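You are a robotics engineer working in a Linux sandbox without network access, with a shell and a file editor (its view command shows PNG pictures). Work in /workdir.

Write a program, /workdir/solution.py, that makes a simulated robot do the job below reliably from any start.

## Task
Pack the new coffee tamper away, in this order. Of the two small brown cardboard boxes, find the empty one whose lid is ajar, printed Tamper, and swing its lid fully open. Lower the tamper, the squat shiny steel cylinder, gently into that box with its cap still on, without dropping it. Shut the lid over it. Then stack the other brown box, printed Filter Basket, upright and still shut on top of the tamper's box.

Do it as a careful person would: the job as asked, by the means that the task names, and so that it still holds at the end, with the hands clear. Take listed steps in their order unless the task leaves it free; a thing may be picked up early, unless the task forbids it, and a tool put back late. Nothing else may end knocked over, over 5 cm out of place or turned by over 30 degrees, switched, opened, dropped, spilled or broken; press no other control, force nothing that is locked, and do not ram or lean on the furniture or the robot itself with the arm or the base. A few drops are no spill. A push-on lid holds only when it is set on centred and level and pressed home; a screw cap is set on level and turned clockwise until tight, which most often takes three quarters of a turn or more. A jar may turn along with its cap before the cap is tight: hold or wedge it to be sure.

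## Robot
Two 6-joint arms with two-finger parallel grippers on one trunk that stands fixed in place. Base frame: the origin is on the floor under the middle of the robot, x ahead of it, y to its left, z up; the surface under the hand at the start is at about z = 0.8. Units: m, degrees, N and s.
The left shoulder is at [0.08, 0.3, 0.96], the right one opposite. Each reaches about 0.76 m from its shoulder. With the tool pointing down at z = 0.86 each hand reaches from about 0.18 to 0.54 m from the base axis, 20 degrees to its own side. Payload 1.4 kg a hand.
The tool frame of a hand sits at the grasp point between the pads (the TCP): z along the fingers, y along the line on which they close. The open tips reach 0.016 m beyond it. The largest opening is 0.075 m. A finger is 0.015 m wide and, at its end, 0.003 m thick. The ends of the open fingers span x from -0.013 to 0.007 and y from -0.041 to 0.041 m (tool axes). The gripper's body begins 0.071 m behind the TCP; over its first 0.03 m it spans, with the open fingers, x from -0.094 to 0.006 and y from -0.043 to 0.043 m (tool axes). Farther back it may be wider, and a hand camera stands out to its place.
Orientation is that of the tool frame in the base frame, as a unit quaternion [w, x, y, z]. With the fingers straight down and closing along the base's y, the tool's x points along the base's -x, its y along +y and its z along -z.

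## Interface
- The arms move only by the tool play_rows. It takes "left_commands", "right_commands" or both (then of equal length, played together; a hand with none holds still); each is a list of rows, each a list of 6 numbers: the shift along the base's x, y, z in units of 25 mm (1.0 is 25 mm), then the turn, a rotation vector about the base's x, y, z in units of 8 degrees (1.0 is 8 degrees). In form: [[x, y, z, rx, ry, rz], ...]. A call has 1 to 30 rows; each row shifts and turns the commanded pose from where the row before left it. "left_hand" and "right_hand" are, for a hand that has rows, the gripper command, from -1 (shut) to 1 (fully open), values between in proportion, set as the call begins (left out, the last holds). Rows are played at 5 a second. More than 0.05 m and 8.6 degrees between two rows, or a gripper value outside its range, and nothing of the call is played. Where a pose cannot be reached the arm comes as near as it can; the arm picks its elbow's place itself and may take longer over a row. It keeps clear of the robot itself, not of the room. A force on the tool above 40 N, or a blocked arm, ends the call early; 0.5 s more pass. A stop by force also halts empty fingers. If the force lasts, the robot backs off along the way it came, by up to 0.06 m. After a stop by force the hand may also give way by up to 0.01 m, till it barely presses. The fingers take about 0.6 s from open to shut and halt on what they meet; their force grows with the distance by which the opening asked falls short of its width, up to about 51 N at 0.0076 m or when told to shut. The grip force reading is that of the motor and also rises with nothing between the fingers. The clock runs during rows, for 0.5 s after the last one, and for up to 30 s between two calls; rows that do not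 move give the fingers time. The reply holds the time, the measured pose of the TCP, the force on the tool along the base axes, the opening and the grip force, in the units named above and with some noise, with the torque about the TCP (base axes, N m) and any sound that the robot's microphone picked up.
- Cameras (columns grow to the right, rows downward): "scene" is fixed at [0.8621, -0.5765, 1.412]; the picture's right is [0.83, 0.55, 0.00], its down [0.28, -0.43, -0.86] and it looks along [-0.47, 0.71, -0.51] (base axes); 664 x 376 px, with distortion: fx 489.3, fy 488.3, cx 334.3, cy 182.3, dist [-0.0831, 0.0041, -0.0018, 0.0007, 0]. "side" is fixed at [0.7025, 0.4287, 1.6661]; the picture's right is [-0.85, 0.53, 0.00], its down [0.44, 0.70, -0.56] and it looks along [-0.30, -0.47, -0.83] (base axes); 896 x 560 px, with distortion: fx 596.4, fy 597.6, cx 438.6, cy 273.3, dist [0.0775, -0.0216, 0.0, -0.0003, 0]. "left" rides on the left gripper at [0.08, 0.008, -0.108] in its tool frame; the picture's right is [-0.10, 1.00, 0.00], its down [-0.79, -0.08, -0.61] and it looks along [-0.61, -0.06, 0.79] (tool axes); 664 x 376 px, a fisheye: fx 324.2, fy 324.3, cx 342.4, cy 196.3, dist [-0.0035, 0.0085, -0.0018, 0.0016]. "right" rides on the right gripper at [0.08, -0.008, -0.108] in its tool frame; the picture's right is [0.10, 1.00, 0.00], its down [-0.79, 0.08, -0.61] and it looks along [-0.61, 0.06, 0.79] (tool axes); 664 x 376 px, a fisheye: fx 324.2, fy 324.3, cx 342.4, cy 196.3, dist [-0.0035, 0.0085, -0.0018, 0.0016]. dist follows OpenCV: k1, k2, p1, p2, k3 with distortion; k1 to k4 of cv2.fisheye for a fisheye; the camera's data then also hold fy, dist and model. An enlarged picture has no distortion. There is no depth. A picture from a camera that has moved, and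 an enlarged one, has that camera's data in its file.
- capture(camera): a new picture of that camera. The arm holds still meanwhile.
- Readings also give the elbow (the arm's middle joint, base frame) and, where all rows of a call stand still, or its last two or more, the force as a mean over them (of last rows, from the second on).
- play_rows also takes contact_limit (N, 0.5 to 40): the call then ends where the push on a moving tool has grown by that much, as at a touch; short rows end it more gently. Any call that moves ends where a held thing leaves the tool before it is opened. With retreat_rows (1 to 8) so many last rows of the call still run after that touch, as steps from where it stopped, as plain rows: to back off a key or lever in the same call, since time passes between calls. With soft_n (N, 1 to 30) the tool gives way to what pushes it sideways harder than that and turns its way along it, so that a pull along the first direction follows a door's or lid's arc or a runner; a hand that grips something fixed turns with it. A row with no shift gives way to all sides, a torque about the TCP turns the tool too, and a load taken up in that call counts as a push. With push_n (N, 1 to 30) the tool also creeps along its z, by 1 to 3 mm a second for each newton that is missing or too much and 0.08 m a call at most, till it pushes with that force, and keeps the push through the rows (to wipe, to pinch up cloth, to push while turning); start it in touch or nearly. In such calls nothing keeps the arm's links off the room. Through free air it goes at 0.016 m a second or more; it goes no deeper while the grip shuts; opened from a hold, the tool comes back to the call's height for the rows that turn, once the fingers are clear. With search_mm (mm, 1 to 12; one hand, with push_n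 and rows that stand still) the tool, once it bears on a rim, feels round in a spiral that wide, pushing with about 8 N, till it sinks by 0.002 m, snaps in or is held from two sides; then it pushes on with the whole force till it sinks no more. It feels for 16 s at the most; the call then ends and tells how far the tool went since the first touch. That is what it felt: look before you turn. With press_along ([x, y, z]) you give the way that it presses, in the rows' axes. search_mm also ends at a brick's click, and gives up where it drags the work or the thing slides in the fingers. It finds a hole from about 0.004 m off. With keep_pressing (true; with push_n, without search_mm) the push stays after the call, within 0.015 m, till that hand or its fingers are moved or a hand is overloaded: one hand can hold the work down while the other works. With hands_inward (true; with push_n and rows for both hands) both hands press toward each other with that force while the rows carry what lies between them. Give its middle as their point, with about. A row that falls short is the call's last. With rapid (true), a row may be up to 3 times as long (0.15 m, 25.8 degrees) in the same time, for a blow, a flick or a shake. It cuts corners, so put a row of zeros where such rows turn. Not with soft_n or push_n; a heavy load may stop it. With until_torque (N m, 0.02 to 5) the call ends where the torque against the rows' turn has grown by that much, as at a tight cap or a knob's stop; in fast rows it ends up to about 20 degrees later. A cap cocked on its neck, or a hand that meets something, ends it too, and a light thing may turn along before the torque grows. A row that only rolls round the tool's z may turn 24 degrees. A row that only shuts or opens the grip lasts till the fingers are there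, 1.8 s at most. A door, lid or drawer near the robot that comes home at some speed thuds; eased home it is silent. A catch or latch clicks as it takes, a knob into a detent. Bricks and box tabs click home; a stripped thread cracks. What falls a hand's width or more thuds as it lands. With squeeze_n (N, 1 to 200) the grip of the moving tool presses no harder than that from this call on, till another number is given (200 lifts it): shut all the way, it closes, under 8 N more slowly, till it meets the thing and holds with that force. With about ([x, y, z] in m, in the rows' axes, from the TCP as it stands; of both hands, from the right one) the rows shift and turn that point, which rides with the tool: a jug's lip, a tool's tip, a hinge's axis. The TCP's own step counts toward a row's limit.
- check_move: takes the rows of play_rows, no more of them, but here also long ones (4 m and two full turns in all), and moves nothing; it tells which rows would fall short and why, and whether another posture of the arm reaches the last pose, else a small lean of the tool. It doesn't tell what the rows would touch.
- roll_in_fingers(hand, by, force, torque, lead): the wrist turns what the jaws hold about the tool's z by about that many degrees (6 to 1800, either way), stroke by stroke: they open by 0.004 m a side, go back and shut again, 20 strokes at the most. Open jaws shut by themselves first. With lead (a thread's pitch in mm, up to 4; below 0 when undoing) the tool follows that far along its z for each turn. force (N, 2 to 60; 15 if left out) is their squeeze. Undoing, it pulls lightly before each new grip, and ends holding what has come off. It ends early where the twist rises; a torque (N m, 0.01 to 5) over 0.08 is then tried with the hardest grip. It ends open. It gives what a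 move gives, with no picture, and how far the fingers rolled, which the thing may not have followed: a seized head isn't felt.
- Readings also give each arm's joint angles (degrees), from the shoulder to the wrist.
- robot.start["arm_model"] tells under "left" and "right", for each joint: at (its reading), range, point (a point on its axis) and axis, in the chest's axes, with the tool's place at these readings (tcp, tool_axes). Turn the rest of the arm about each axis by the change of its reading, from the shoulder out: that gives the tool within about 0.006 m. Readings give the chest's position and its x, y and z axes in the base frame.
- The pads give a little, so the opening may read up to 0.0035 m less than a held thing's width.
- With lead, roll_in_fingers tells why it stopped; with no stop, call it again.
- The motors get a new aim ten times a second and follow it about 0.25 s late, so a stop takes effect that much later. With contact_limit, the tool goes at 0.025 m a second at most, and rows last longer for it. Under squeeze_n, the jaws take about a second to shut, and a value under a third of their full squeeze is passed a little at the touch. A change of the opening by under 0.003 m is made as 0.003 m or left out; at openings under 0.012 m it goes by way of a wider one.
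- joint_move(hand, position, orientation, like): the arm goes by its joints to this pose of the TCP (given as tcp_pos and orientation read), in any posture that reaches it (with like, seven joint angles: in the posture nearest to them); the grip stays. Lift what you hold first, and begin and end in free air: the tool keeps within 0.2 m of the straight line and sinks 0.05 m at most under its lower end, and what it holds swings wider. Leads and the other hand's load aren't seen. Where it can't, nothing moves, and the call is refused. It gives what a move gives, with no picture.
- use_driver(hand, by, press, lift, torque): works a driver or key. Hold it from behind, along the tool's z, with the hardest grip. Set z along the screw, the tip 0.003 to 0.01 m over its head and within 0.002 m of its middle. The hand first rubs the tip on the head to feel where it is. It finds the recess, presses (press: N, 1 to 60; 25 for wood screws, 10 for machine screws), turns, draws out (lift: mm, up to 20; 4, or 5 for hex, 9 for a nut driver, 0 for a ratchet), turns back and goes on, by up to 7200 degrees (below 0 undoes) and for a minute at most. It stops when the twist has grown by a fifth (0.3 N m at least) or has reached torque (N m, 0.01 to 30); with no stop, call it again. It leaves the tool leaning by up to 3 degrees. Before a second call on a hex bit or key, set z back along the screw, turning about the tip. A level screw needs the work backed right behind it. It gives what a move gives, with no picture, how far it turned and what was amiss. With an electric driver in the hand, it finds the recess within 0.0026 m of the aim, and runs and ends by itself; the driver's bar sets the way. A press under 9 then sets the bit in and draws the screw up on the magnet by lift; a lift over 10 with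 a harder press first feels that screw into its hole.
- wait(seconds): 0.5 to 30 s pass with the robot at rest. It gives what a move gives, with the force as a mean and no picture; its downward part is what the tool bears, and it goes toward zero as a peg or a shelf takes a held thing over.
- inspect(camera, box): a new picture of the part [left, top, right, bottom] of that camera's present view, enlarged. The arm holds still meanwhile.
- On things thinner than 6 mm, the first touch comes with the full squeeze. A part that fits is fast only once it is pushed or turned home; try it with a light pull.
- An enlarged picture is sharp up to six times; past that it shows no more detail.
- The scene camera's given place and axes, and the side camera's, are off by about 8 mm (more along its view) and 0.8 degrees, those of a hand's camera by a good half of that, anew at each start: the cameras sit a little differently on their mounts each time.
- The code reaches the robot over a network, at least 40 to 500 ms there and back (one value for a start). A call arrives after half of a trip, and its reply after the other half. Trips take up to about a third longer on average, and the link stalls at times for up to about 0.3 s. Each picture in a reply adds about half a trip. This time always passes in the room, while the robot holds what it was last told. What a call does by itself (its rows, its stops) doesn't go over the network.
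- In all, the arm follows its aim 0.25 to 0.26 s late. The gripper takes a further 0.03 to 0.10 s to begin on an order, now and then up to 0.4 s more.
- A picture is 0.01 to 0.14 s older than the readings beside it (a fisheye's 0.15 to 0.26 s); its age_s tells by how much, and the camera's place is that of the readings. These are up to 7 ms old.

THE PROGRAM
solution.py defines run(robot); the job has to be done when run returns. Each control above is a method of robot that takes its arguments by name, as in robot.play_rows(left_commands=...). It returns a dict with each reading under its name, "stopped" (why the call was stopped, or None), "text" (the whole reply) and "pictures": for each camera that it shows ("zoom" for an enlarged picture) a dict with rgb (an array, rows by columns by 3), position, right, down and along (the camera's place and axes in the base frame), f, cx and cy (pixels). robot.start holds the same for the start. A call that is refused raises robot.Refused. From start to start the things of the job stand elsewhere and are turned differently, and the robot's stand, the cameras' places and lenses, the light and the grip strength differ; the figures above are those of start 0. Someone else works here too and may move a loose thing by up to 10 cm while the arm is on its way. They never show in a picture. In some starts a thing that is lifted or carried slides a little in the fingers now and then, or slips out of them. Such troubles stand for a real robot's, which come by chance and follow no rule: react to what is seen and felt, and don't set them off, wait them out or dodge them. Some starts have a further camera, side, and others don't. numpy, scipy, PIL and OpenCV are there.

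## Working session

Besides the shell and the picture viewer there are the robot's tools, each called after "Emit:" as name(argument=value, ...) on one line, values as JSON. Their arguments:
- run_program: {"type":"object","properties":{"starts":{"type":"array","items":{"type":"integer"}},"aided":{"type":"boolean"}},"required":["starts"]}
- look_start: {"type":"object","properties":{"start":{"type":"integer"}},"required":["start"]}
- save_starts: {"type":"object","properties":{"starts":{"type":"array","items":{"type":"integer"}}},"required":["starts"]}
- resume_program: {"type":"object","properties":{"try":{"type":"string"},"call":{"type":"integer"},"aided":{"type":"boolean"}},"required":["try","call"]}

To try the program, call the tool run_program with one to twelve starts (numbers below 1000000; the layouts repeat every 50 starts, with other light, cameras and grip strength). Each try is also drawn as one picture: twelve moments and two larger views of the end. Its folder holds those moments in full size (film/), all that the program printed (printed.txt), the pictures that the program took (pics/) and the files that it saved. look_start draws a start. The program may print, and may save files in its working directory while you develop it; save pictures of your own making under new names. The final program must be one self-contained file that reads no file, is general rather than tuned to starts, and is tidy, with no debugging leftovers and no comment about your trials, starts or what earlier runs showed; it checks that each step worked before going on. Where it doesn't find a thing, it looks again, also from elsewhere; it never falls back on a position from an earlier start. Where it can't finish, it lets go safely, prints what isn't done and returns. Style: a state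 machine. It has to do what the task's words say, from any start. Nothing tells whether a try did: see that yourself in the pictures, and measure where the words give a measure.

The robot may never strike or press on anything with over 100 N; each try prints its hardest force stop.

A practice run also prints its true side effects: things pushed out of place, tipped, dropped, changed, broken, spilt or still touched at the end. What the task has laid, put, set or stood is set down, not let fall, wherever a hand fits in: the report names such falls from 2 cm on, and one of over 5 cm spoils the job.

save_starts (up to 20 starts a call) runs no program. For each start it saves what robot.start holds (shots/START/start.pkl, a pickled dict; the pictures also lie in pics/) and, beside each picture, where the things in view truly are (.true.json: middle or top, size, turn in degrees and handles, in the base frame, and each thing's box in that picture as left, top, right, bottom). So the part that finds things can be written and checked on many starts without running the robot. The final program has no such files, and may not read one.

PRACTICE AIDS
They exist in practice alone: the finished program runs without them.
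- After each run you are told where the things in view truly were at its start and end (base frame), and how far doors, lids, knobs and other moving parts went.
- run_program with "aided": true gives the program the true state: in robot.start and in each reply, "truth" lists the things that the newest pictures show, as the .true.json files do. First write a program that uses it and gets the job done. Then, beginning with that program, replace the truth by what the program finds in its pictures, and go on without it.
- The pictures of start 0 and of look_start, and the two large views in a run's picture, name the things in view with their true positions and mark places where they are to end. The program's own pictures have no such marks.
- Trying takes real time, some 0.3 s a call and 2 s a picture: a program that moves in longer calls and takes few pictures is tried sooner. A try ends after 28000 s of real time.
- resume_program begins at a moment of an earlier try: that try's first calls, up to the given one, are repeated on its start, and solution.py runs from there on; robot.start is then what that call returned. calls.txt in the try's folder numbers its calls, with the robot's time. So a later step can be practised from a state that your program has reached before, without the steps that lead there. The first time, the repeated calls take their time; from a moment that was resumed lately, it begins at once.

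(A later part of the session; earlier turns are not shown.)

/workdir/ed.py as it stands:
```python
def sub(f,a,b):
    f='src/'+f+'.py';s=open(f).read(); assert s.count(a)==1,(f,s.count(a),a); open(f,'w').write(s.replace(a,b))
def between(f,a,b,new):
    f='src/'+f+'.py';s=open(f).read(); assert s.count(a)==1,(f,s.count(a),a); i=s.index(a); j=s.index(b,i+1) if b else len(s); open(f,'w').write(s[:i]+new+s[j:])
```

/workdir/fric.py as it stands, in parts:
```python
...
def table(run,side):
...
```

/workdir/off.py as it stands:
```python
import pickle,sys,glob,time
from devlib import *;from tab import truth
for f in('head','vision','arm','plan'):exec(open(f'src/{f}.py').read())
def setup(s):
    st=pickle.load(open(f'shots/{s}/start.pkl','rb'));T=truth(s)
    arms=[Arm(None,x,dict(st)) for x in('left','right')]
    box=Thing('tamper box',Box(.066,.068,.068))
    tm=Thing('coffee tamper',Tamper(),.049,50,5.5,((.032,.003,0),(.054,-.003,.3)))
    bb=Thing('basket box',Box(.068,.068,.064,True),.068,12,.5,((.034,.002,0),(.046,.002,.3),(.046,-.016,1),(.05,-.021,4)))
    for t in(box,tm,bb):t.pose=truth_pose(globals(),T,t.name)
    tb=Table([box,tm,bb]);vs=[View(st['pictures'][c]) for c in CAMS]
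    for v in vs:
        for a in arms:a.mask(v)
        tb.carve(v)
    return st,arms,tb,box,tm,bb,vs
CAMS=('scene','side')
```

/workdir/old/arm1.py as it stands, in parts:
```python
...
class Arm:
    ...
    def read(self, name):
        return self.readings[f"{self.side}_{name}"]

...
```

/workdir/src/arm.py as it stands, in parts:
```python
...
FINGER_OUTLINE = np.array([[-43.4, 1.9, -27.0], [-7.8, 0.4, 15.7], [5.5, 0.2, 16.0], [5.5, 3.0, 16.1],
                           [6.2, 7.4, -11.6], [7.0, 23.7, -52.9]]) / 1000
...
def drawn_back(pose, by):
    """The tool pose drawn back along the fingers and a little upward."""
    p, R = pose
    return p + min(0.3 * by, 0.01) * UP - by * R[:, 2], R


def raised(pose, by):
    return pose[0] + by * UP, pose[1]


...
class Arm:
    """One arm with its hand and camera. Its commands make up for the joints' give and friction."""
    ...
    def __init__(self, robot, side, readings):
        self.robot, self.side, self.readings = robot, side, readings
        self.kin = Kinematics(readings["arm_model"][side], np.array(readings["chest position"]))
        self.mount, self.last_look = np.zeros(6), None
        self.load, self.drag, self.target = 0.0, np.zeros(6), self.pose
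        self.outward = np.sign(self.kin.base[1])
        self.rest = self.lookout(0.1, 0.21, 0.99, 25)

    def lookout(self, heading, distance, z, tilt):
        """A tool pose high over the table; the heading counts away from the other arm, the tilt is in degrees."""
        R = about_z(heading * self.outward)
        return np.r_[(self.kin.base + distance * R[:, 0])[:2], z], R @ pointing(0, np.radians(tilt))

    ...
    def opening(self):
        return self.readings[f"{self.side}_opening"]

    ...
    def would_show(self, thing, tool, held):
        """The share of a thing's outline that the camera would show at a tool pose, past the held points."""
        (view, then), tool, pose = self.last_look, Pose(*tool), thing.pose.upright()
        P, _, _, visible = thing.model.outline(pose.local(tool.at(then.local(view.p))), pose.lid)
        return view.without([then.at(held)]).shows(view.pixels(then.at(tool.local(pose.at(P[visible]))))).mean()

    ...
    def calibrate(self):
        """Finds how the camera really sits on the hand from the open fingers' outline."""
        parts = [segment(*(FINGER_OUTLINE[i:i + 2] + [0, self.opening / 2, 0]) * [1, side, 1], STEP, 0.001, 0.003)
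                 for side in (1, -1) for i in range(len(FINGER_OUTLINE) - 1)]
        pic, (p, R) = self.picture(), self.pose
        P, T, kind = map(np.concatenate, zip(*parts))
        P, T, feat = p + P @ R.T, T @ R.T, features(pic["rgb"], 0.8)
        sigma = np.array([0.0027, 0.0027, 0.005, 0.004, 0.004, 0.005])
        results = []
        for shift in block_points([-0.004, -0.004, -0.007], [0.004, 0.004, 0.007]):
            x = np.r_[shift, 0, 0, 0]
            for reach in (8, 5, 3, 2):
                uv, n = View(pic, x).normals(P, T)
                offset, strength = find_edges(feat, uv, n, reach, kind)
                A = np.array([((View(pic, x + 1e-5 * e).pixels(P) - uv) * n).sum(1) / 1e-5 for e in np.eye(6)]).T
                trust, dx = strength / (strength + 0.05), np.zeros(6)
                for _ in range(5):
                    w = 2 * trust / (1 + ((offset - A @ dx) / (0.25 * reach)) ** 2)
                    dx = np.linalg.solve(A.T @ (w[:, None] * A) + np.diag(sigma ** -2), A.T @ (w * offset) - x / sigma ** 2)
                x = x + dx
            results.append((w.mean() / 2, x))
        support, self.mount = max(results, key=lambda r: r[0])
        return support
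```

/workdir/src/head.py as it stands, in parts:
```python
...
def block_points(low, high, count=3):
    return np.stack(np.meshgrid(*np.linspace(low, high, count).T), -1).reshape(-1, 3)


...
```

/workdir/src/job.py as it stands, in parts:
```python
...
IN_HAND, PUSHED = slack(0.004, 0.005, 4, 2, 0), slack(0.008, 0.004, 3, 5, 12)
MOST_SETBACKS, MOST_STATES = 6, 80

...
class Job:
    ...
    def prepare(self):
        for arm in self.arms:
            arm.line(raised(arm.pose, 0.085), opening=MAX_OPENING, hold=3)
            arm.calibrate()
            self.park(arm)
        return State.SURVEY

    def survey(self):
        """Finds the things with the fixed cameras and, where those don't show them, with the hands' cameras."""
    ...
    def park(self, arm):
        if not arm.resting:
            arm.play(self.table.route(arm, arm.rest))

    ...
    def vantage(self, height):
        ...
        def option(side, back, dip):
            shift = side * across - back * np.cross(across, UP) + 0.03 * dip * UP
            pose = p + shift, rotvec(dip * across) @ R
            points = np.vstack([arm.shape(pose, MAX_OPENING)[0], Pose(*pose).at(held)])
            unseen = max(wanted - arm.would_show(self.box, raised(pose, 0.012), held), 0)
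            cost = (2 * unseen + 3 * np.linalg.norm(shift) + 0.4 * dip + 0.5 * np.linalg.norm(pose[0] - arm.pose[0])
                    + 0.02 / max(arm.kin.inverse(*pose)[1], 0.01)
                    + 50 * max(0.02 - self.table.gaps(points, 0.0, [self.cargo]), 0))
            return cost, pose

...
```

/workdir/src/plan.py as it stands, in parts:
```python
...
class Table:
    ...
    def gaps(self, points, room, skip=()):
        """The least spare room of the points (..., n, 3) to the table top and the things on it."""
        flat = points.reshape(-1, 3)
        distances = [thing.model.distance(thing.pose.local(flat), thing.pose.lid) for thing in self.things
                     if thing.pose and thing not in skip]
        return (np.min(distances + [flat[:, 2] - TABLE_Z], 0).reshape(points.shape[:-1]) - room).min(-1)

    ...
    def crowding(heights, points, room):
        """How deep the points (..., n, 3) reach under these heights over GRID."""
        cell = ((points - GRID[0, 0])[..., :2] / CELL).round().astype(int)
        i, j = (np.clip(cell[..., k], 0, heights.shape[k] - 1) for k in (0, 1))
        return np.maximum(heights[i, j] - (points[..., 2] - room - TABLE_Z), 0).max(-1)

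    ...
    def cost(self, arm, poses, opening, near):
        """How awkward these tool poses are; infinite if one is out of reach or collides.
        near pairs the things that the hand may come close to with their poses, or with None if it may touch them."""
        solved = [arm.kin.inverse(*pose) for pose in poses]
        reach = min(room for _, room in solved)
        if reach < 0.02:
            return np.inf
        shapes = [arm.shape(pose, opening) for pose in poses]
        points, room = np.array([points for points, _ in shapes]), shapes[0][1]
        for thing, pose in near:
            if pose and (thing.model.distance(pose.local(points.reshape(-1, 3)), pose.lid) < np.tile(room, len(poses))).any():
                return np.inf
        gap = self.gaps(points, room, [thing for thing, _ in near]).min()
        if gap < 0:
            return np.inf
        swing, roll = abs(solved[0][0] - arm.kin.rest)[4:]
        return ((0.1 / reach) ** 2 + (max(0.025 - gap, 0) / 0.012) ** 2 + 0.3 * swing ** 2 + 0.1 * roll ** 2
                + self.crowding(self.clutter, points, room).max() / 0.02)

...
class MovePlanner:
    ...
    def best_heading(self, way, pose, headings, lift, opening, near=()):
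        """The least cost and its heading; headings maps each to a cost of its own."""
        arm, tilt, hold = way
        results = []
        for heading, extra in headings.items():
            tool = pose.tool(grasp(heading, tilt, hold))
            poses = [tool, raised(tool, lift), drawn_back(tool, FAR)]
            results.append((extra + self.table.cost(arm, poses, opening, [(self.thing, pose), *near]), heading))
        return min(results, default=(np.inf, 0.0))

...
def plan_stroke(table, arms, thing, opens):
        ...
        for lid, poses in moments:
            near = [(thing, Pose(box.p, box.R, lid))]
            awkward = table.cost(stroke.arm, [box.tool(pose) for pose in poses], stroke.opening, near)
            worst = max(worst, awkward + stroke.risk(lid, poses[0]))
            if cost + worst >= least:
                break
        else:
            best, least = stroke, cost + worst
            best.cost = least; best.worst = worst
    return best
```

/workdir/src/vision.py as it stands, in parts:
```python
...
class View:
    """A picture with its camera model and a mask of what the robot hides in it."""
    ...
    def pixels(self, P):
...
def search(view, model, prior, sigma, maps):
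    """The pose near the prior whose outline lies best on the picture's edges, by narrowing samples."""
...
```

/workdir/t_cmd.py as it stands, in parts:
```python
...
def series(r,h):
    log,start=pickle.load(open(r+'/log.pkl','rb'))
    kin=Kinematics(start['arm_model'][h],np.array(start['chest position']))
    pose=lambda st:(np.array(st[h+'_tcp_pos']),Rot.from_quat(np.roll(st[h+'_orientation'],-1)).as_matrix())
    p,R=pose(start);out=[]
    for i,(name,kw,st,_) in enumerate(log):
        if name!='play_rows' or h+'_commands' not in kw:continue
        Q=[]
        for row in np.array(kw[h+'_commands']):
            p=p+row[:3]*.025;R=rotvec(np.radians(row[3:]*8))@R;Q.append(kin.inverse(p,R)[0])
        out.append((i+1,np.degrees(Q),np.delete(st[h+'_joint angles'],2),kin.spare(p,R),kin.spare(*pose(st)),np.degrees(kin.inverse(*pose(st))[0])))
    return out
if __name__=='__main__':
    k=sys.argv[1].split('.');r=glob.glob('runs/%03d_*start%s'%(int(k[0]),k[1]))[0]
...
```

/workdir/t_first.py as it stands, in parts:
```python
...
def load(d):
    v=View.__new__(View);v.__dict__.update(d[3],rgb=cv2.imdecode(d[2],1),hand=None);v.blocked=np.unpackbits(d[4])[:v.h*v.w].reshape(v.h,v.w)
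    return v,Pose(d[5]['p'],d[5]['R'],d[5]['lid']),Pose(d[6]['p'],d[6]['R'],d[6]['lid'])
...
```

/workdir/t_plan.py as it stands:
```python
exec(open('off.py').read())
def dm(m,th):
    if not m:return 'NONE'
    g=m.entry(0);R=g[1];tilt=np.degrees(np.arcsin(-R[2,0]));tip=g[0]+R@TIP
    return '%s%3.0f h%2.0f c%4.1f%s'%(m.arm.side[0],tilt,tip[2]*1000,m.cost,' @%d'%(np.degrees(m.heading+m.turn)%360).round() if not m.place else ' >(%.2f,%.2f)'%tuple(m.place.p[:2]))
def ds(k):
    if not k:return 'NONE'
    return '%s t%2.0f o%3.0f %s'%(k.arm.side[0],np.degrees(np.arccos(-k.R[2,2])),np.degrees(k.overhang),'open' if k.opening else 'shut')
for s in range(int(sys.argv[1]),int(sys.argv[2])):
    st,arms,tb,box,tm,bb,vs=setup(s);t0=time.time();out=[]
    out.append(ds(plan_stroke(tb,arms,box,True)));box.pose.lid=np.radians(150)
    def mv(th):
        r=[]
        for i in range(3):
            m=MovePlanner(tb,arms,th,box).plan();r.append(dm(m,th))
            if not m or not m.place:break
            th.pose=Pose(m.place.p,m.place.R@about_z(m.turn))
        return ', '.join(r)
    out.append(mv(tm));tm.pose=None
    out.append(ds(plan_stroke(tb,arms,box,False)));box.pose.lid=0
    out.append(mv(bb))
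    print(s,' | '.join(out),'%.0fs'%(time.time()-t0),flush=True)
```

View /workdir/v/a.png

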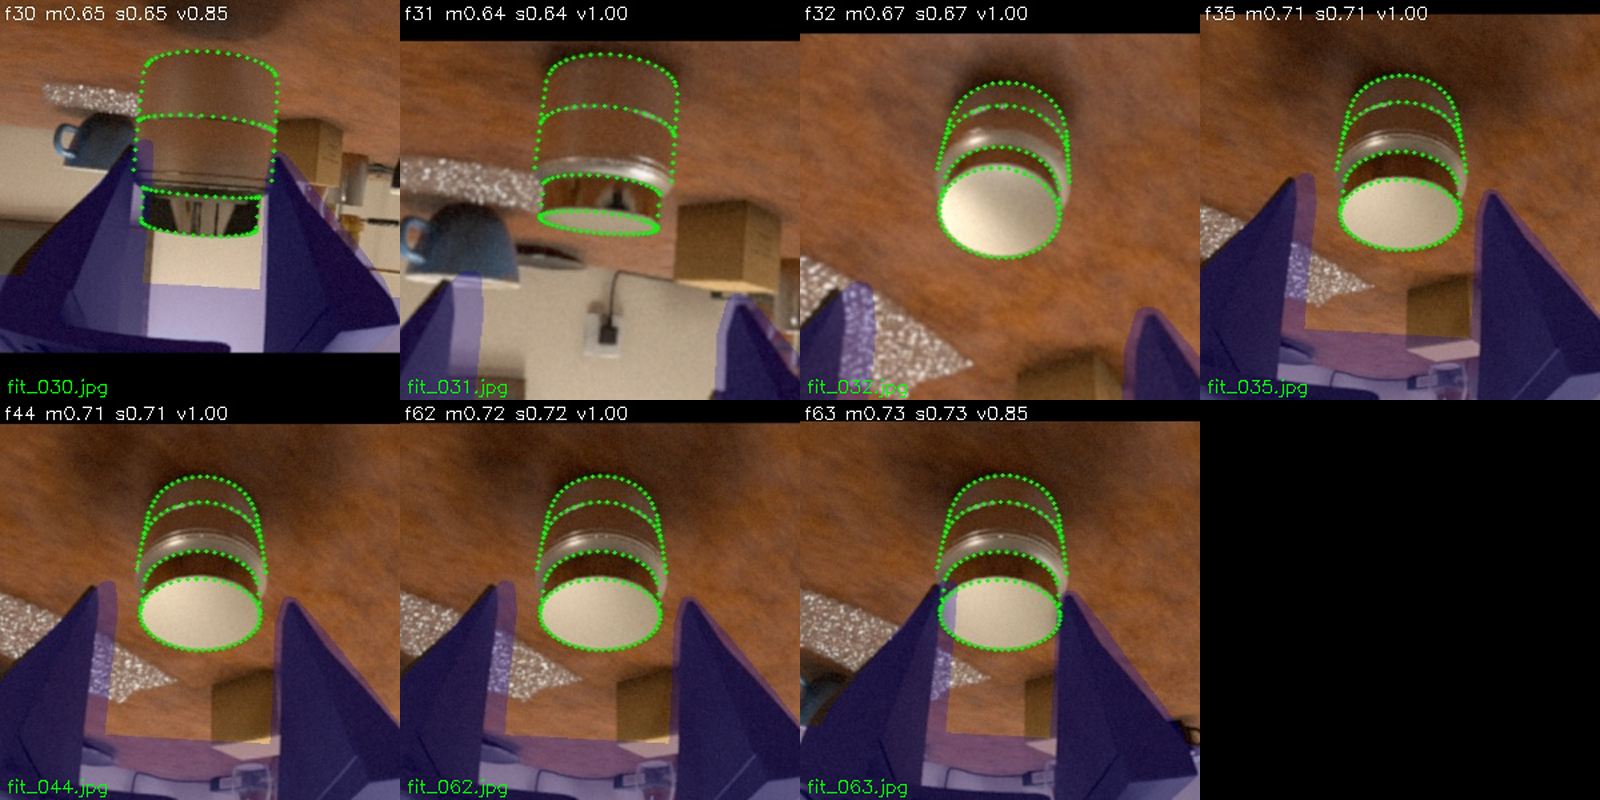

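```bash
cd /workdir && tail -1 runs/029_start238/out.txt; ls runs/029_start238/pics | head -8; for d in runs/02[89]_*; do echo -n "$d "; tail -1 $d/out.txt | cut -d' ' -f3- ; done; sed -n 1,135p src/vision.py
```

```text
cpu 68 mounts [[-2.1, 3.5, 12.6, -2.0, 2.9, 0.2], [-1.4, -2.8, 7.5, 2.3, -1.0, -6.9]]
000_left.json
000_left.png
000_right.json
000_right.png
000_scene.json
000_scene.png
000_side.json
000_side.png
runs/028_start119 mounts [[4.1, 2.9, -3.3, 2.2, 1.3, -4.5], [3.4, 0.4, -6.7, -0.9, -0.2, -2.2]]
runs/028_start224 mounts [[2.1, -1.5, -6.1, -0.7, -0.5, -9.1], [-0.5, -2.2, -3.4, -0.3, -0.8, 0.5]]
runs/028_start225 mounts [[3.5, -2.8, 2.0, 3.0, 4.0, -0.7], [7.0, 0.5, -1.9, 3.1, 0.0, -7.3]]
runs/028_start226 mounts [[-1.2, -5.8, 1.1, 6.5, 3.3, 6.4], [2.3, 0.3, -3.6, 6.7, 1.5, 3.9]]
runs/028_start227 mounts [[-1.5, -1.4, 0.9, -0.0, -0.8, -2.1], [0.6, -3.4, 11.6, 1.7, -0.5, 2.0]]
runs/028_start229 mounts [[-1.2, 3.4, -8.7, 0.4, 1.9, 0.8], [1.7, 1.7, 9.8, -8.2, -0.6, -4.2]]
runs/028_start230 mounts [[-2.9, 1.1, -1.0, -0.5, 0.1, 9.2], [1.8, 0.7, -5.1, 8.5, 2.2, 2.6]]
runs/028_start231 mounts [[1.5, -3.6, -8.2, -1.7, 2.6, 3.8], [-2.5, 1.3, -3.1, 2.2, -0.6, 1.2]]
runs/028_start232 mounts [[-4.9, -1.2, 1.8, 2.8, -2.5, 3.2], [0.8, -1.4, -3.2, 3.0, -2.2, -3.7]]
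runs/028_start233 mounts [[2.9, 0.5, -1.2, -1.5, 1.9, -6.2], [1.5, -1.5, -0.2, -5.1, 3.1, 9.2]]
runs/029_start119 mounts [[4.1, 3.0, -3.3, 2.2, 1.2, -4.4], [3.4, 0.5, -6.7, -0.2, -0.1, -1.7]]
runs/029_start230 mounts [[-2.9, 1.1, -1.0, -0.2, 0.0, 8.6], [1.9, 0.4, -5.2, 8.6, 1.7, 1.0]]
runs/029_start235 mounts [[4.8, 0.4, 0.6, 2.7, 2.2, -1.5], [0.2, 1.7, -10.9, -2.9, -1.8, -1.4]]
runs/029_start236 mounts [[-2.9, -5.8, 4.7, 4.6, -0.0, -0.4], [-1.1, 0.6, 2.6, 0.4, -0.1, 6.0]]
runs/029_start238 mounts [[-2.1, 3.5, 12.6, -2.0, 2.9, 0.2], [-1.4, -2.8, 7.5, 2.3, -1.0, -6.9]]
runs/029_start239 mounts [[0.2, 2.3, -12.3, 2.6, 2.1, 4.3], [1.8, 0.4, -0.8, 1.7, 0.6, -0.4]]
runs/029_start241 mounts [[-0.6, -4.4, -9.6, 6.0, 1.5, 5.1], [-2.1, 1.1, 4.2, 4.1, -1.6, 2.0]]
runs/029_start242 mounts [[0.4, -2.9, -6.1, -0.1, -0.0, -4.5], [4.7, -0.8, 4.1, 1.0, 2.0, -0.9]]
runs/029_start243 mounts [[2.9, 1.0, 7.5, 3.1, 0.6, 3.4], [-2.7, -0.7, -4.9, 3.0, -2.2, 0.5]]
runs/029_start244 mounts [[-2.1, -1.2, 4.0, 1.1, 2.3, 1.4], [0.4, -0.8, 2.4, -2.4, -0.0, -1.2]]
# ---------------------------------------------------------------- pictures

BINS = 12
STEP, DARKER, RIDGE = range(3)      # kinds of edge: any step, one to darker along the normal, a light line
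LID_SHUT, LID_RAISED, LID_AJAR, LID_OPEN, LID_STOP = np.radians([8, 28, 45, 144, 150])


class View:
    """A picture with its camera model and a mask of what the robot hides in it."""

    def __init__(self, pic, mount=None, hand=None):
        self.rgb, self.hand = pic["rgb"], hand
        self.h, self.w = self.rgb.shape[:2]
        self.R = Rot.from_matrix(np.array([pic["right"], pic["down"], pic["along"]]).T).as_matrix()
        self.p = np.array(pic["position"], float)
        if mount is not None:
            self.p = self.p + self.R @ mount[:3]
            self.R = self.R @ rotvec(mount[3:])
        self.f = np.array([pic["f"], pic.get("fy", pic["f"])])
        self.c = np.array([pic["cx"], pic["cy"]])
        self.fisheye = pic.get("model") == "fisheye"
        self.k = np.r_[pic.get("dist", []), np.zeros(5)][:5]
        self.blocked = np.zeros((self.h, self.w), np.uint8)

    def pixels(self, P):
        C = (P - self.p) @ self.R
        k = self.k
        if self.fisheye:
            r = np.hypot(C[..., 0], C[..., 1]) + 1e-12
            t = np.arctan2(r, C[..., 2])
            t2 = t * t
            s = t * (1 + t2 * (k[0] + t2 * (k[1] + t2 * (k[2] + t2 * k[3])))) / r
            xy = C[..., :2] * s[..., None]
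        else:
            z = np.maximum(C[..., 2], 1e-3)
            x, y = C[..., 0] / z, C[..., 1] / z
            r2 = np.minimum(x * x + y * y, 1.5)
            s = 1 + r2 * (k[0] + r2 * (k[1] + r2 * k[4]))
            xy = np.stack([x * s + 2 * k[2] * x * y + k[3] * (r2 + 2 * x * x),
                           y * s + k[2] * (r2 + 2 * y * y) + 2 * k[3] * x * y], -1)
        return xy * self.f + self.c

    def scale(self, point):
        """Pixels per metre at this point."""
        d = point - self.p
        return self.f[0] / (np.linalg.norm(d) if self.fisheye else max(d @ self.R[:, 2], 0.02))

    def normals(self, P, T):
        uv = self.pixels(P)
        t = self.pixels(P + 1e-4 * T) - uv
        t /= np.linalg.norm(t, axis=-1, keepdims=True) + 1e-12
        return uv, np.stack([-t[..., 1], t[..., 0]], -1)

    def block(self, points, margin=3):
        """Marks the hull of these points as hidden."""
        if ((points - self.p) @ self.R[:, 2]).min() > 0.01:
            hull = cv2.convexHull(np.clip(self.pixels(points), -4000, 4000).round().astype(np.int32))
            cv2.fillConvexPoly(self.blocked, hull, 1)
            cv2.polylines(self.blocked, [hull], True, 1, 2 * margin + 1)

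    def without(self, screens, margin=3):
        """A copy in which the hull of each set of points is hidden too."""
        view = copy.copy(self)
        view.blocked = self.blocked.copy()
        for points in screens:
            view.block(points, margin)
        return view

    def shows(self, uv):
        u, v = uv[..., 0], uv[..., 1]
        inside = (u > 3) & (u < self.w - 4) & (v > 3) & (v < self.h - 4)
        free = self.blocked[np.clip(v, 0, self.h - 1).astype(int), np.clip(u, 0, self.w - 1).astype(int)] == 0
        return inside & free

    def sample(self, image, P):
        """The image's values at these points, and which of the points are in sight."""
        uv = self.pixels(P)
        u, v = (np.clip(uv[..., i], 0, size - 1).round().astype(int) for i, size in enumerate((self.w, self.h)))
        return image[v, u], self.shows(uv)

    @cached_property
    def features(self):
        return features(self.rgb, 0.9)

    @cached_property
    def hues(self):
        """Green and blue against red, measured from the table top's own hue."""
        im = cv2.GaussianBlur(self.rgb.astype(np.float32), (0, 0), 1.3) + 3
        hue = im[..., 1:] / im[..., :1]
        found, shown = self.sample(hue, GRID[WORK_AREA])
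        found = found[shown] if shown.sum() > 50 else hue.reshape(-1, 2)
        wood = np.median(found[found[:, 0] <= np.median(found[:, 0])], 0)
        return ((hue / wood - 1) * (0.5, 0.22)).transpose(2, 0, 1)

    @cached_property
    def bare(self):
        green, blue = self.hues
        return (abs(green - 0.43 * blue) < 0.05) & (blue < 0.19)

    @cached_property
    def cardboard(self):
        green, blue = self.hues
        return (green - 0.43 * blue > 0.045) & (green - 0.7 * blue > 0.03) & (blue < 0.38)


def features(rgb, blur):
    """Lightness and two hues, as logarithms so that shade hardly changes their steps."""
    im = cv2.GaussianBlur(rgb.astype(np.float32), (0, 0), blur)
    r, g, b = im[..., 0], im[..., 1], im[..., 2]
    return np.dstack([np.log(0.4 * r + 0.5 * g + 0.1 * b + 14),
                      2.2 * np.log((g + 10) / (r + 18)),
                      0.8 * np.log((b + 25) / (g + 25))])


def lookup(image, uv):
    uv = uv.astype(np.float32)
    flat = uv.reshape(-1, uv.shape[-2], 2)
    out = cv2.remap(image, flat[..., 0], flat[..., 1], cv2.INTER_LINEAR, borderMode=cv2.BORDER_REPLICATE)
    return out.reshape(uv.shape[:-1] + image.shape[2:])


def find_edges(feat, uv, n, reach, kind):
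    """Offset along each normal to the likeliest edge of its kind, and that edge's strength."""
    s = np.arange(-reach - 2.5, reach + 2.51, 0.5)
    t = np.stack([-n[:, 1], n[:, 0]], 1)
    line = uv[:, None] + s[None, :, None] * n[:, None]
    profile = sum(lookup(feat, line + k * t[:, None]) for k in (-3, -1.5, 0, 1.5, 3)) / 5
    step = (profile[:, 6:-2] - profile[:, 2:-6]) / 2
    light = profile[..., 0]
    ridge = np.maximum(light[:, 4:-4] - (light[:, :-8] + light[:, 8:]) / 2, 0) * 0.7
    g = np.linalg.norm(step, axis=2)
    g = np.where((kind == RIDGE)[:, None], ridge, g)
    g = np.where((kind == DARKER)[:, None] & (step[..., 0] > 0), 0, g)
    s = s[5:-5]
    a, b, c = g[:, :-2], g[:, 1:-1], g[:, 2:]
```

```bash
cd /workdir && ls runs/029_start238/pics | sed -n 9,16p; cat runs/029_start238/pics/002_right.json | head -c 700; echo; cat fitlib.py | head -40; cat t_raw.py | head -30; ls runs | wc -l; df -h . | tail -1
```

```text
002_left.json
002_left.png
006_right.json
006_right.png
009_side.json
009_side.png
010_zoom.json
010_zoom.png

import pickle,glob,sys,os,json
for f in('head','vision','arm'):exec(open(f'src/{f}.py').read())
MODELS={'tamper':Tamper(),'tamper box':Box(.066,.068,.068),'basket box':Box(.068,.068,.064,True)}
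def fits(pattern):
    for r in sorted(glob.glob(pattern)):
        if not os.path.exists(r+'/fits.pkl'):continue
        log,st=pickle.load(open(r+'/log.pkl','rb'));F=pickle.load(open(r+'/fits.pkl','rb'))
        files=sorted(glob.glob(r+'/pics/*.png'))
        meta={}
        for f in files:
            j=json.load(open(f[:-4]+'.json'));meta.setdefault(tuple(np.round(j['position'],4))+(round(j['f'],1),),[]).append(f)
        for i,f in enumerate(F):
            name,k,s,pics=log[f['n']-1]
            if not pics:continue
            c,pic=list(pics.items())[-1] if name!='play_rows' else (None,None)
            if pic is None:continue
            fs=meta.get(tuple(np.round(pic['position'],4))+(round(pic['f'],1),))
            if not fs:continue
            fn=min(fs,key=lambda x:abs(int(os.path.basename(x)[:3])-f['n']))
            v=View(dict(pic,rgb=cv2.imread(fn)[:,:,::-1].copy()));v.p,v.R=f['cam']
            if v.blocked.shape!=f['shape']:continue
            v.blocked=np.unpackbits(f['blocked'])[:np.prod(f['shape'])].reshape(f['shape'])
            p=Pose(f['p'],f['R'],f['lid']);p.merit=f['merit']
            yield r[5:],i,f,c,v,p
from fitlib import *
k=sys.argv[1].split('.');want=[int(x) for x in sys.argv[2].split(',')];ims=[]
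for r,i,f,c,v,p in fits('runs/%03d_*start%s'%(int(k[0]),k[1])):
    if i in want:
        im=(255*(v.rgb[:,:,::-1]/255.)**.75).astype(np.uint8);cv2.putText(im,'f%d'%i,(3,14),0,.5,(255,255,255),1);ims.append(im)
        if v.fisheye:print(i,'cam in thing frame',(p.local(v.p)*1000).round())
while len(ims)%2:ims.append(ims[0]*0)
cv2.imwrite('v/a.png',np.vstack([np.hstack(ims[i:i+2]) for i in range(0,len(ims),2)]))
106
/dev/vda        252G  5.9G   76G   8% /cat: runs/029_start238/pics/002_right.json: No such file or directory
```

```bash
cd /workdir && cat > t_cal.py <<'EOF'
import pickle,glob,sys,os,json,time
for f in('head','vision','arm'):exec(open(f'src/{f}.py').read())
def cases():
    seen=set()
    for r in sorted(glob.glob('runs/*start*'),reverse=True):
        s=r.split('start')[1]
        if s in seen or not os.path.exists(r+'/log.pkl'):continue
        try: log,st=pickle.load(open(r+'/log.pkl','rb'))
        except Exception: continue
        if 'arm_model' not in st: continue
        got=0
        for side in('left','right'):
            for n,(name,k,state,pics) in enumerate(log[:12]):
                fn=r+'/pics/%03d_%s.png'%(n+1,side)
                if name=='capture' and side in pics and os.path.exists(fn) and state[side+'_opening']>0.07:
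                    rd=dict(st);rd.update(state)
                    a=Arm(None,side,rd);pic=dict(pics[side],rgb=cv2.imread(fn)[:,:,::-1].copy())
                    a.picture=lambda pic=pic:pic
                    got+=1
                    yield r[5:]+side[0],a,pic
                    break
        if got: seen.add(s)
def draw(a,pic,x,text):
    p,R=a.pose;v=View(pic,x);im=(255*(pic['rgb'][:,:,::-1]/255.)**.55).astype(np.uint8)
    im=cv2.resize(im,None,fx=1.5,fy=1.5)
    for side in(1,-1):
        P=(FINGER_OUTLINE+[0,a.opening/2,0])*[1,side,1]
        P=np.vstack([np.linspace(P[i],P[i+1],12) for i in range(len(P)-1)])
        for u in v.pixels(p+P@R.T):cv2.circle(im,tuple((u*1.5+.25).round().astype(int)),1,(0,255,0),-1)
    im=im[200:,150:-100].copy();cv2.putText(im,text,(3,14),0,.5,(255,255,255),1);return im
if __name__=='__main__':
    out=[]
    for n,a,pic in cases():
        s=a.calibrate();out.append((s,n,(a.mount*1000).round(1).tolist(),draw(a,pic,a.mount,n+' %.2f'%s)))
    out.sort(key=lambda o:o[0])
    print(len(out),np.percentile([o[0] for o in out],[0,2,5,10,50,90,100]).round(2))
    print('std',np.std([o[2] for o in out],0).round(1),'mean',np.mean([o[2] for o in out],0).round(1))
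    for o in out[:8]:print(round(o[0],2),o[1],o[2])
    for o in out:
        if '238' in o[1]:print(round(o[0],2),o[1],o[2])
    ims=[o[3] for o in out[:4]]
    cv2.imwrite('v/a.png',np.vstack([np.hstack(ims[i:i+2]) for i in range(0,len(ims),2)]))
EOF
time python3 t_cal.py
```

```text
56 [0.5  0.53 0.56 0.58 0.64 0.68 0.7 ]
std [3.  2.9 5.7 2.4 1.9 4.4] mean [ 0.1 -0.8 -0.5  1.3  1.8  1.5]
0.5 027_start84l [6.4, -6.6, -3.9, 4.9, 3.6, -3.4]
0.52 029_start236l [-2.9, -5.8, 4.7, 4.6, -0.0, -0.4]
0.55 024_start22l [4.9, -5.9, 5.9, 8.5, 6.1, 8.2]
0.56 028_start231l [1.5, -3.6, -8.2, -1.7, 2.6, 3.8]
0.58 028_start226l [-1.2, -5.8, 1.1, 6.5, 3.3, 6.4]
0.58 029_start238l [-2.1, 3.5, 12.6, -2.0, 2.9, 0.2]
0.58 028_start232l [-4.9, -1.2, 1.8, 2.8, -2.5, 3.2]
0.59 024_start28l [-2.6, -4.4, -4.9, 3.3, 0.4, -0.1]
0.58 029_start238l [-2.1, 3.5, 12.6, -2.0, 2.9, 0.2]
real	0m12.046s
user	0m11.417s
sys	0m0.398s
```

View /workdir/v/a.png

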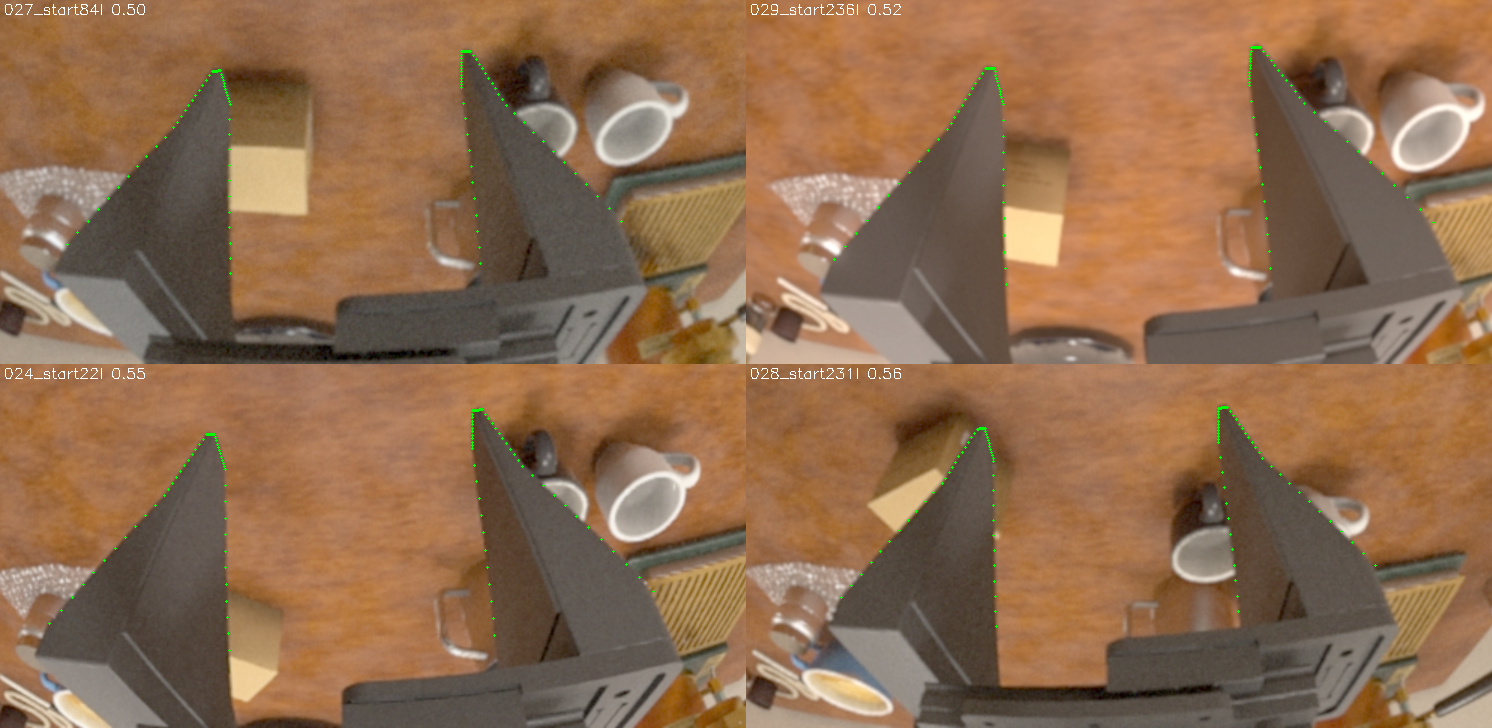

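```bash
cd /workdir && python3 - <<'EOF'
s=open('t_cal.py').read()
s=s.replace("fn=r+'/pics/%03d_%s.png'%(n+1,side)","fn=(sorted(glob.glob(r+'/pics/*_%s.png'%side))[1:]+[''])[0]")
open('t_cal.py','w').write(s)
EOF
time python3 t_cal.py
```

```text
113 [0.34 0.49 0.54 0.58 0.64 0.69 0.73]
std [2.9 2.6 5.4 2.9 2.1 4.4] mean [ 0.2 -0.5  0.   1.2  0.7  0.6]
0.34 029_start242r [4.7, -0.8, 4.1, 1.0, 2.0, -0.9]
0.4 029_start238r [-1.4, -2.8, 7.5, 2.3, -1.0, -6.9]
0.49 028_start226r [2.3, 0.3, -3.6, 6.7, 1.5, 3.9]
0.5 027_start84l [6.4, -6.6, -3.9, 4.9, 3.6, -3.4]
0.52 029_start236l [-2.9, -5.8, 4.7, 4.6, -0.0, -0.4]
0.54 027_start78r [0.7, 5.5, 1.8, -2.2, -3.2, -8.0]
0.55 024_start22l [4.9, -5.9, 5.9, 8.5, 6.1, 8.2]
0.56 028_start231l [1.5, -3.6, -8.2, -1.7, 2.6, 3.8]
0.4 029_start238r [-1.4, -2.8, 7.5, 2.3, -1.0, -6.9]
0.58 029_start238l [-2.1, 3.5, 12.6, -2.0, 2.9, 0.2]
real	0m20.079s
user	0m19.715s
sys	0m0.478s
```

View /workdir/v/a.png

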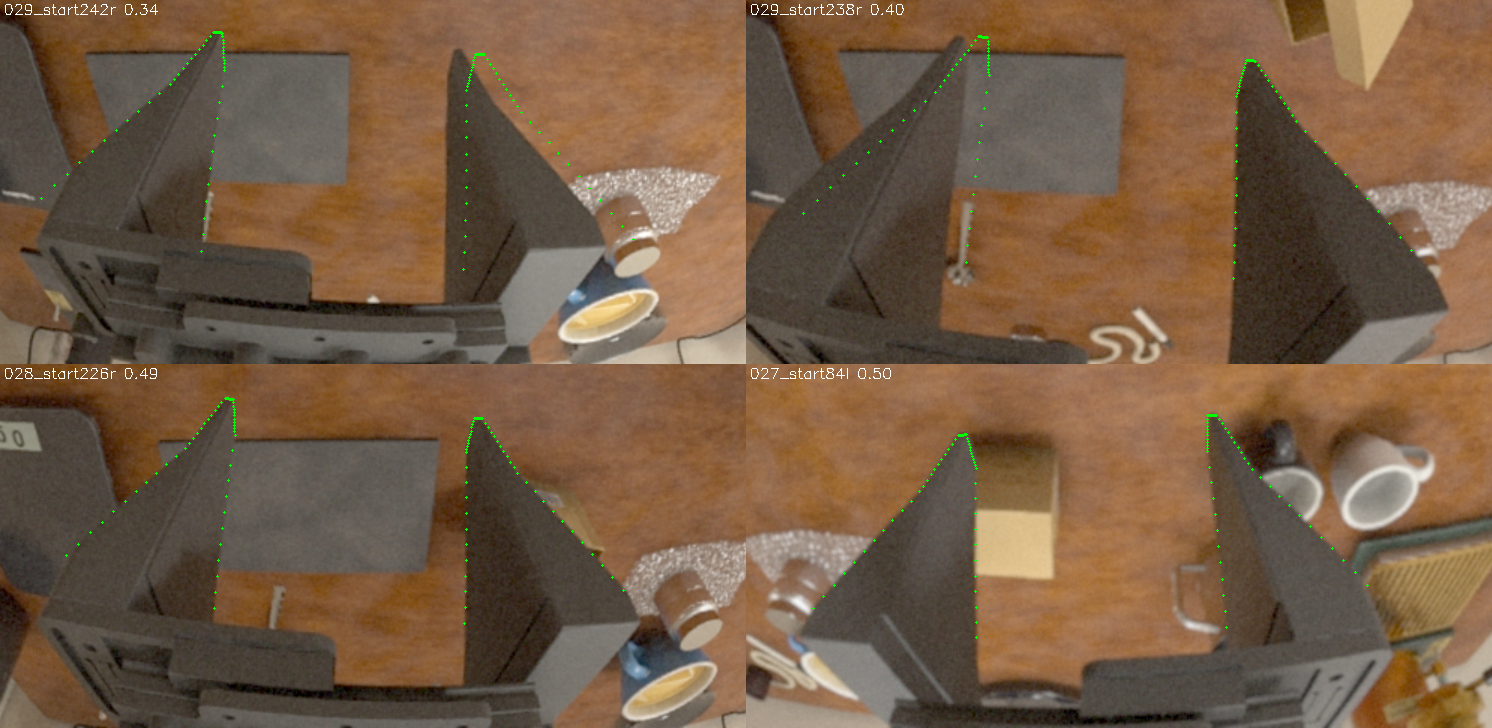

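```bash
cd /workdir && python3 - <<'EOF'
from ed import *
sub('arm','block_points([-0.004, -0.004, -0.007], [0.004, 0.004, 0.007])','block_points([-0.008, -0.008, -0.02], [0.008, 0.008, 0.02], 5)')
sub('arm','sigma = np.array([0.0027, 0.0027, 0.005, 0.004, 0.004, 0.005])','sigma = np.array([0.003, 0.003, 0.006, 0.004, 0.004, 0.005])')
EOF
time python3 t_cal.py
```

```text
113 [0.49 0.53 0.57 0.59 0.64 0.69 0.73]
std [3.  2.6 5.7 2.9 2.1 4.4] mean [ 0.2 -0.5  0.   1.2  0.7  0.7]
0.49 028_start226r [2.4, 0.3, -3.6, 6.8, 1.4, 3.9]
0.5 027_start84l [6.4, -6.6, -3.8, 4.7, 3.5, -3.1]
0.52 029_start236l [-2.9, -5.8, 4.6, 4.5, -0.0, -0.3]
0.54 027_start78r [0.7, 5.5, 1.9, -2.1, -3.2, -8.0]
0.55 024_start22l [5.0, -6.0, 5.9, 8.3, 5.7, 8.3]
0.56 028_start231l [1.5, -3.7, -8.2, -1.9, 2.5, 3.8]
0.57 028_start226l [-1.2, -5.8, 1.1, 6.2, 3.3, 6.4]
0.58 009_start50r [0.1, 0.0, 1.2, 4.9, 0.8, -0.7]
0.58 029_start238r [1.9, -3.2, 19.0, 7.9, -1.7, -4.7]
0.59 029_start238l [-2.1, 3.5, 12.6, -2.0, 3.0, 0.3]
real	1m19.576s
user	1m18.842s
sys	0m0.545s
```

View /workdir/v/a.png

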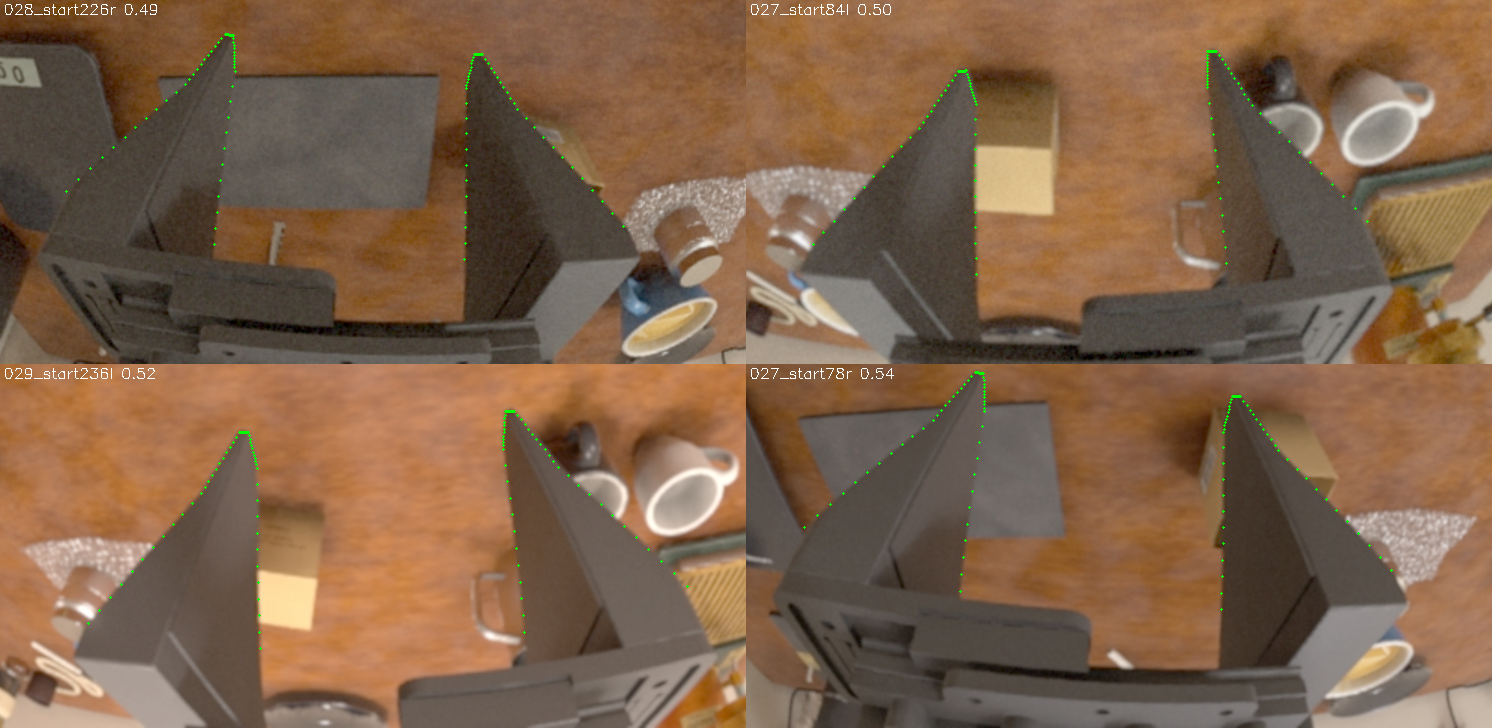

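```bash
cd /workdir && python3 - <<'EOF'
from ed import *
sub('arm','self.mount, self.last_look = np.zeros(6), None','self.mount, self.mount_support, self.last_look = np.zeros(6), 0.0, None')
sub('arm','        self.rest = self.lookout(0.1, 0.21, 0.99, 25)\n','''        self.rest = self.lookout(0.6, 0.21, 0.99, 25)
        self.neighbour = drawn_back(self.rest, 0.06)[0] * [1, -1, 1]      # the middle of the other hand at its rest
''')
sub('arm','        results = []\n        for shift in block_points','        results = [(self.mount_support, self.mount)]\n        for shift in block_points')
sub('arm','''        support, self.mount = max(results, key=lambda r: r[0])
        return support
''','''        self.mount_support, self.mount = max(results, key=lambda r: r[0])
''')
sub('job','''            arm.calibrate()
            self.park(arm)
''','''            arm.calibrate()
            self.park(arm)
            if arm.mount_support < 0.5:
                arm.calibrate()
''')
sub('plan','        if gap < 0:\n','        if gap < 0 or np.linalg.norm(points - arm.neighbour, axis=-1).min() < 0.14:\n')
sub('plan','            best.cost = least; best.worst = worst\n','')
sub('job','''            unseen = max(wanted - arm.would_show(self.box, raised(pose, 0.012), held), 0)
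''','''            way_in = points - np.linspace(0, 0.8, 7)[:, None, None] * shift
            unseen = max(wanted - arm.would_show(self.box, raised(pose, 0.012), held), 0)
''')
sub('job','''                    + 50 * max(0.02 - self.table.gaps(points, 0.0, [self.cargo]), 0))
''','''                    + 100 * max(0.02 - self.table.gaps(way_in, 0.0, [self.cargo]).min(), 0)
                    + 20 * self.table.crowding(self.table.clutter, points, 0.0))
''')
sub('job','MOST_SETBACKS, MOST_STATES = 6, 80','MOST_SETBACKS, MOST_STATES = 10, 100')
EOF
grep -n "cost\b\|worst" t_plan.py | head; sed -n '/^class Pose/,/^def slack/p' src/vision.py | sed -n '/^class Box/,$p' | grep -n "class \|def \|height\|shoulder" | head -60
cat > t_dist.py <<'EOF'
import glob,pickle,numpy as np,re,json,os
seen={}
for r in sorted(glob.glob('runs/*start*')):
    if not os.path.exists(r+'/out.txt') or 'resume' in r:continue
    s=int(r.split('start')[1].split('_')[0])
    prev=None
    for l in open(r+'/out.txt'):
        m=re.search(r'#(\d+) .*\| B\[(-?\d+), (-?\d+), (-?\d+)\]',l)
        if m:
            p=np.array([int(m[2]),int(m[3])])
            if prev is not None and np.linalg.norm(p-prev)>25: seen.setdefault(s,[]).append((r[5:8],int(m[1]),prev,p))
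            prev=p
d=lambda p:min(np.linalg.norm(p-[80,y]) for y in(300,-300))
for s,L in seen.items():
    for r,n,a,b in L[-1:]:print(s,r,'#',n,a,b,'by %.0f'%np.linalg.norm(a-b),'d %.0f -> %.0f'%(d(a),d(b)))
D=[]
for s in range(50):
    t=json.load(open(glob.glob(f'shots/{s}/pics/*scene.true.json')[0]));t=t if isinstance(t,list) else t.get('things',t)
    D+=[d(np.array(x['centre'][:2])*1000) for x in t if x['name']=='tamper box']
print(np.sort(D).round())
EOF
python3 t_dist.py
```

```text
5:    return '%s%3.0f h%2.0f c%4.1f%s'%(m.arm.side[0],tilt,tip[2]*1000,m.cost,' @%d'%(np.degrees(m.heading+m.turn)%360).round() if not m.place else ' >(%.2f,%.2f)'%tuple(m.place.p[:2]))
0 012 # 128 [ 267 -320] [ 239 -367] by 55 d 188 -> 173
3 019 # 21 [ 424 -152] [ 413 -213] by 62 d 374 -> 344
12 020 # 18 [ 416 -136] [ 502 -173] by 94 d 374 -> 441
13 023 # 106 [ 525 -188] [ 649 -191] by 124 d 459 -> 579
45 020 # 22 [ 390 -162] [ 318 -194] by 79 d 339 -> 261
119 029 # 80 [ 599 -146] [ 720 -160] by 122 d 541 -> 655
47 024 # 122 [ 480 -287] [ 432 -289] by 48 d 400 -> 352
72 027 # 18 [ 563 -207] [ 650 -256] by 100 d 492 -> 572
97 027 # 20 [ 476 -287] [ 489 -343] by 57 d 396 -> 411
238 029 # 20 [ 385 -200] [ 323 -240] by 74 d 321 -> 250
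244 029 # 19 [ 368 -151] [ 378 -248] by 98 d 324 -> 303
[275. 282. 301. 304. 317. 321. 324. 326. 329. 335. 338. 339. 357. 367.
 374. 374. 374. 374. 380. 380. 391. 396. 396. 397. 398. 426. 428. 432.
 435. 436. 438. 441. 443. 457. 461. 461. 467. 467. 479. 492. 495. 496.
 497. 515. 529. 532. 542. 544. 546. 582.]
```

```bash
cd /workdir && cat t_plan.py | head -30; sed -n '/^class Tamper/,/def outline/p' src/vision.py
```

```text
exec(open('off.py').read())
def dm(m,th):
    if not m:return 'NONE'
    g=m.entry(0);R=g[1];tilt=np.degrees(np.arcsin(-R[2,0]));tip=g[0]+R@TIP
    return '%s%3.0f h%2.0f c%4.1f%s'%(m.arm.side[0],tilt,tip[2]*1000,m.cost,' @%d'%(np.degrees(m.heading+m.turn)%360).round() if not m.place else ' >(%.2f,%.2f)'%tuple(m.place.p[:2]))
def ds(k):
    if not k:return 'NONE'
    return '%s t%2.0f o%3.0f %s'%(k.arm.side[0],np.degrees(np.arccos(-k.R[2,2])),np.degrees(k.overhang),'open' if k.opening else 'shut')
for s in range(int(sys.argv[1]),int(sys.argv[2])):
    st,arms,tb,box,tm,bb,vs=setup(s);t0=time.time();out=[]
    out.append(ds(plan_stroke(tb,arms,box,True)));box.pose.lid=np.radians(150)
    def mv(th):
        r=[]
        for i in range(3):
            m=MovePlanner(tb,arms,th,box).plan();r.append(dm(m,th))
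            if not m or not m.place:break
            th.pose=Pose(m.place.p,m.place.R@about_z(m.turn))
        return ', '.join(r)
    out.append(mv(tm));tm.pose=None
    out.append(ds(plan_stroke(tb,arms,box,False)));box.pose.lid=0
    out.append(mv(bb))
    print(s,' | '.join(out),'%.0fs'%(time.time()-t0),flush=True)
class Tamper:
    """The tamper standing on its cap, narrow end up. Origin under its middle."""

    height, radius, neck, shoulder = 0.065, 0.029, 0.0245, 0.050
    yaws = [0.0]
    trust = 0.48
    RINGS = ((0.0245, 0.065, STEP), (0.0248, 0.051, DARKER), (0.0288, 0.024, RIDGE), (0.0283, 0.0005, STEP))

    def outline(self, eye, lid):
```

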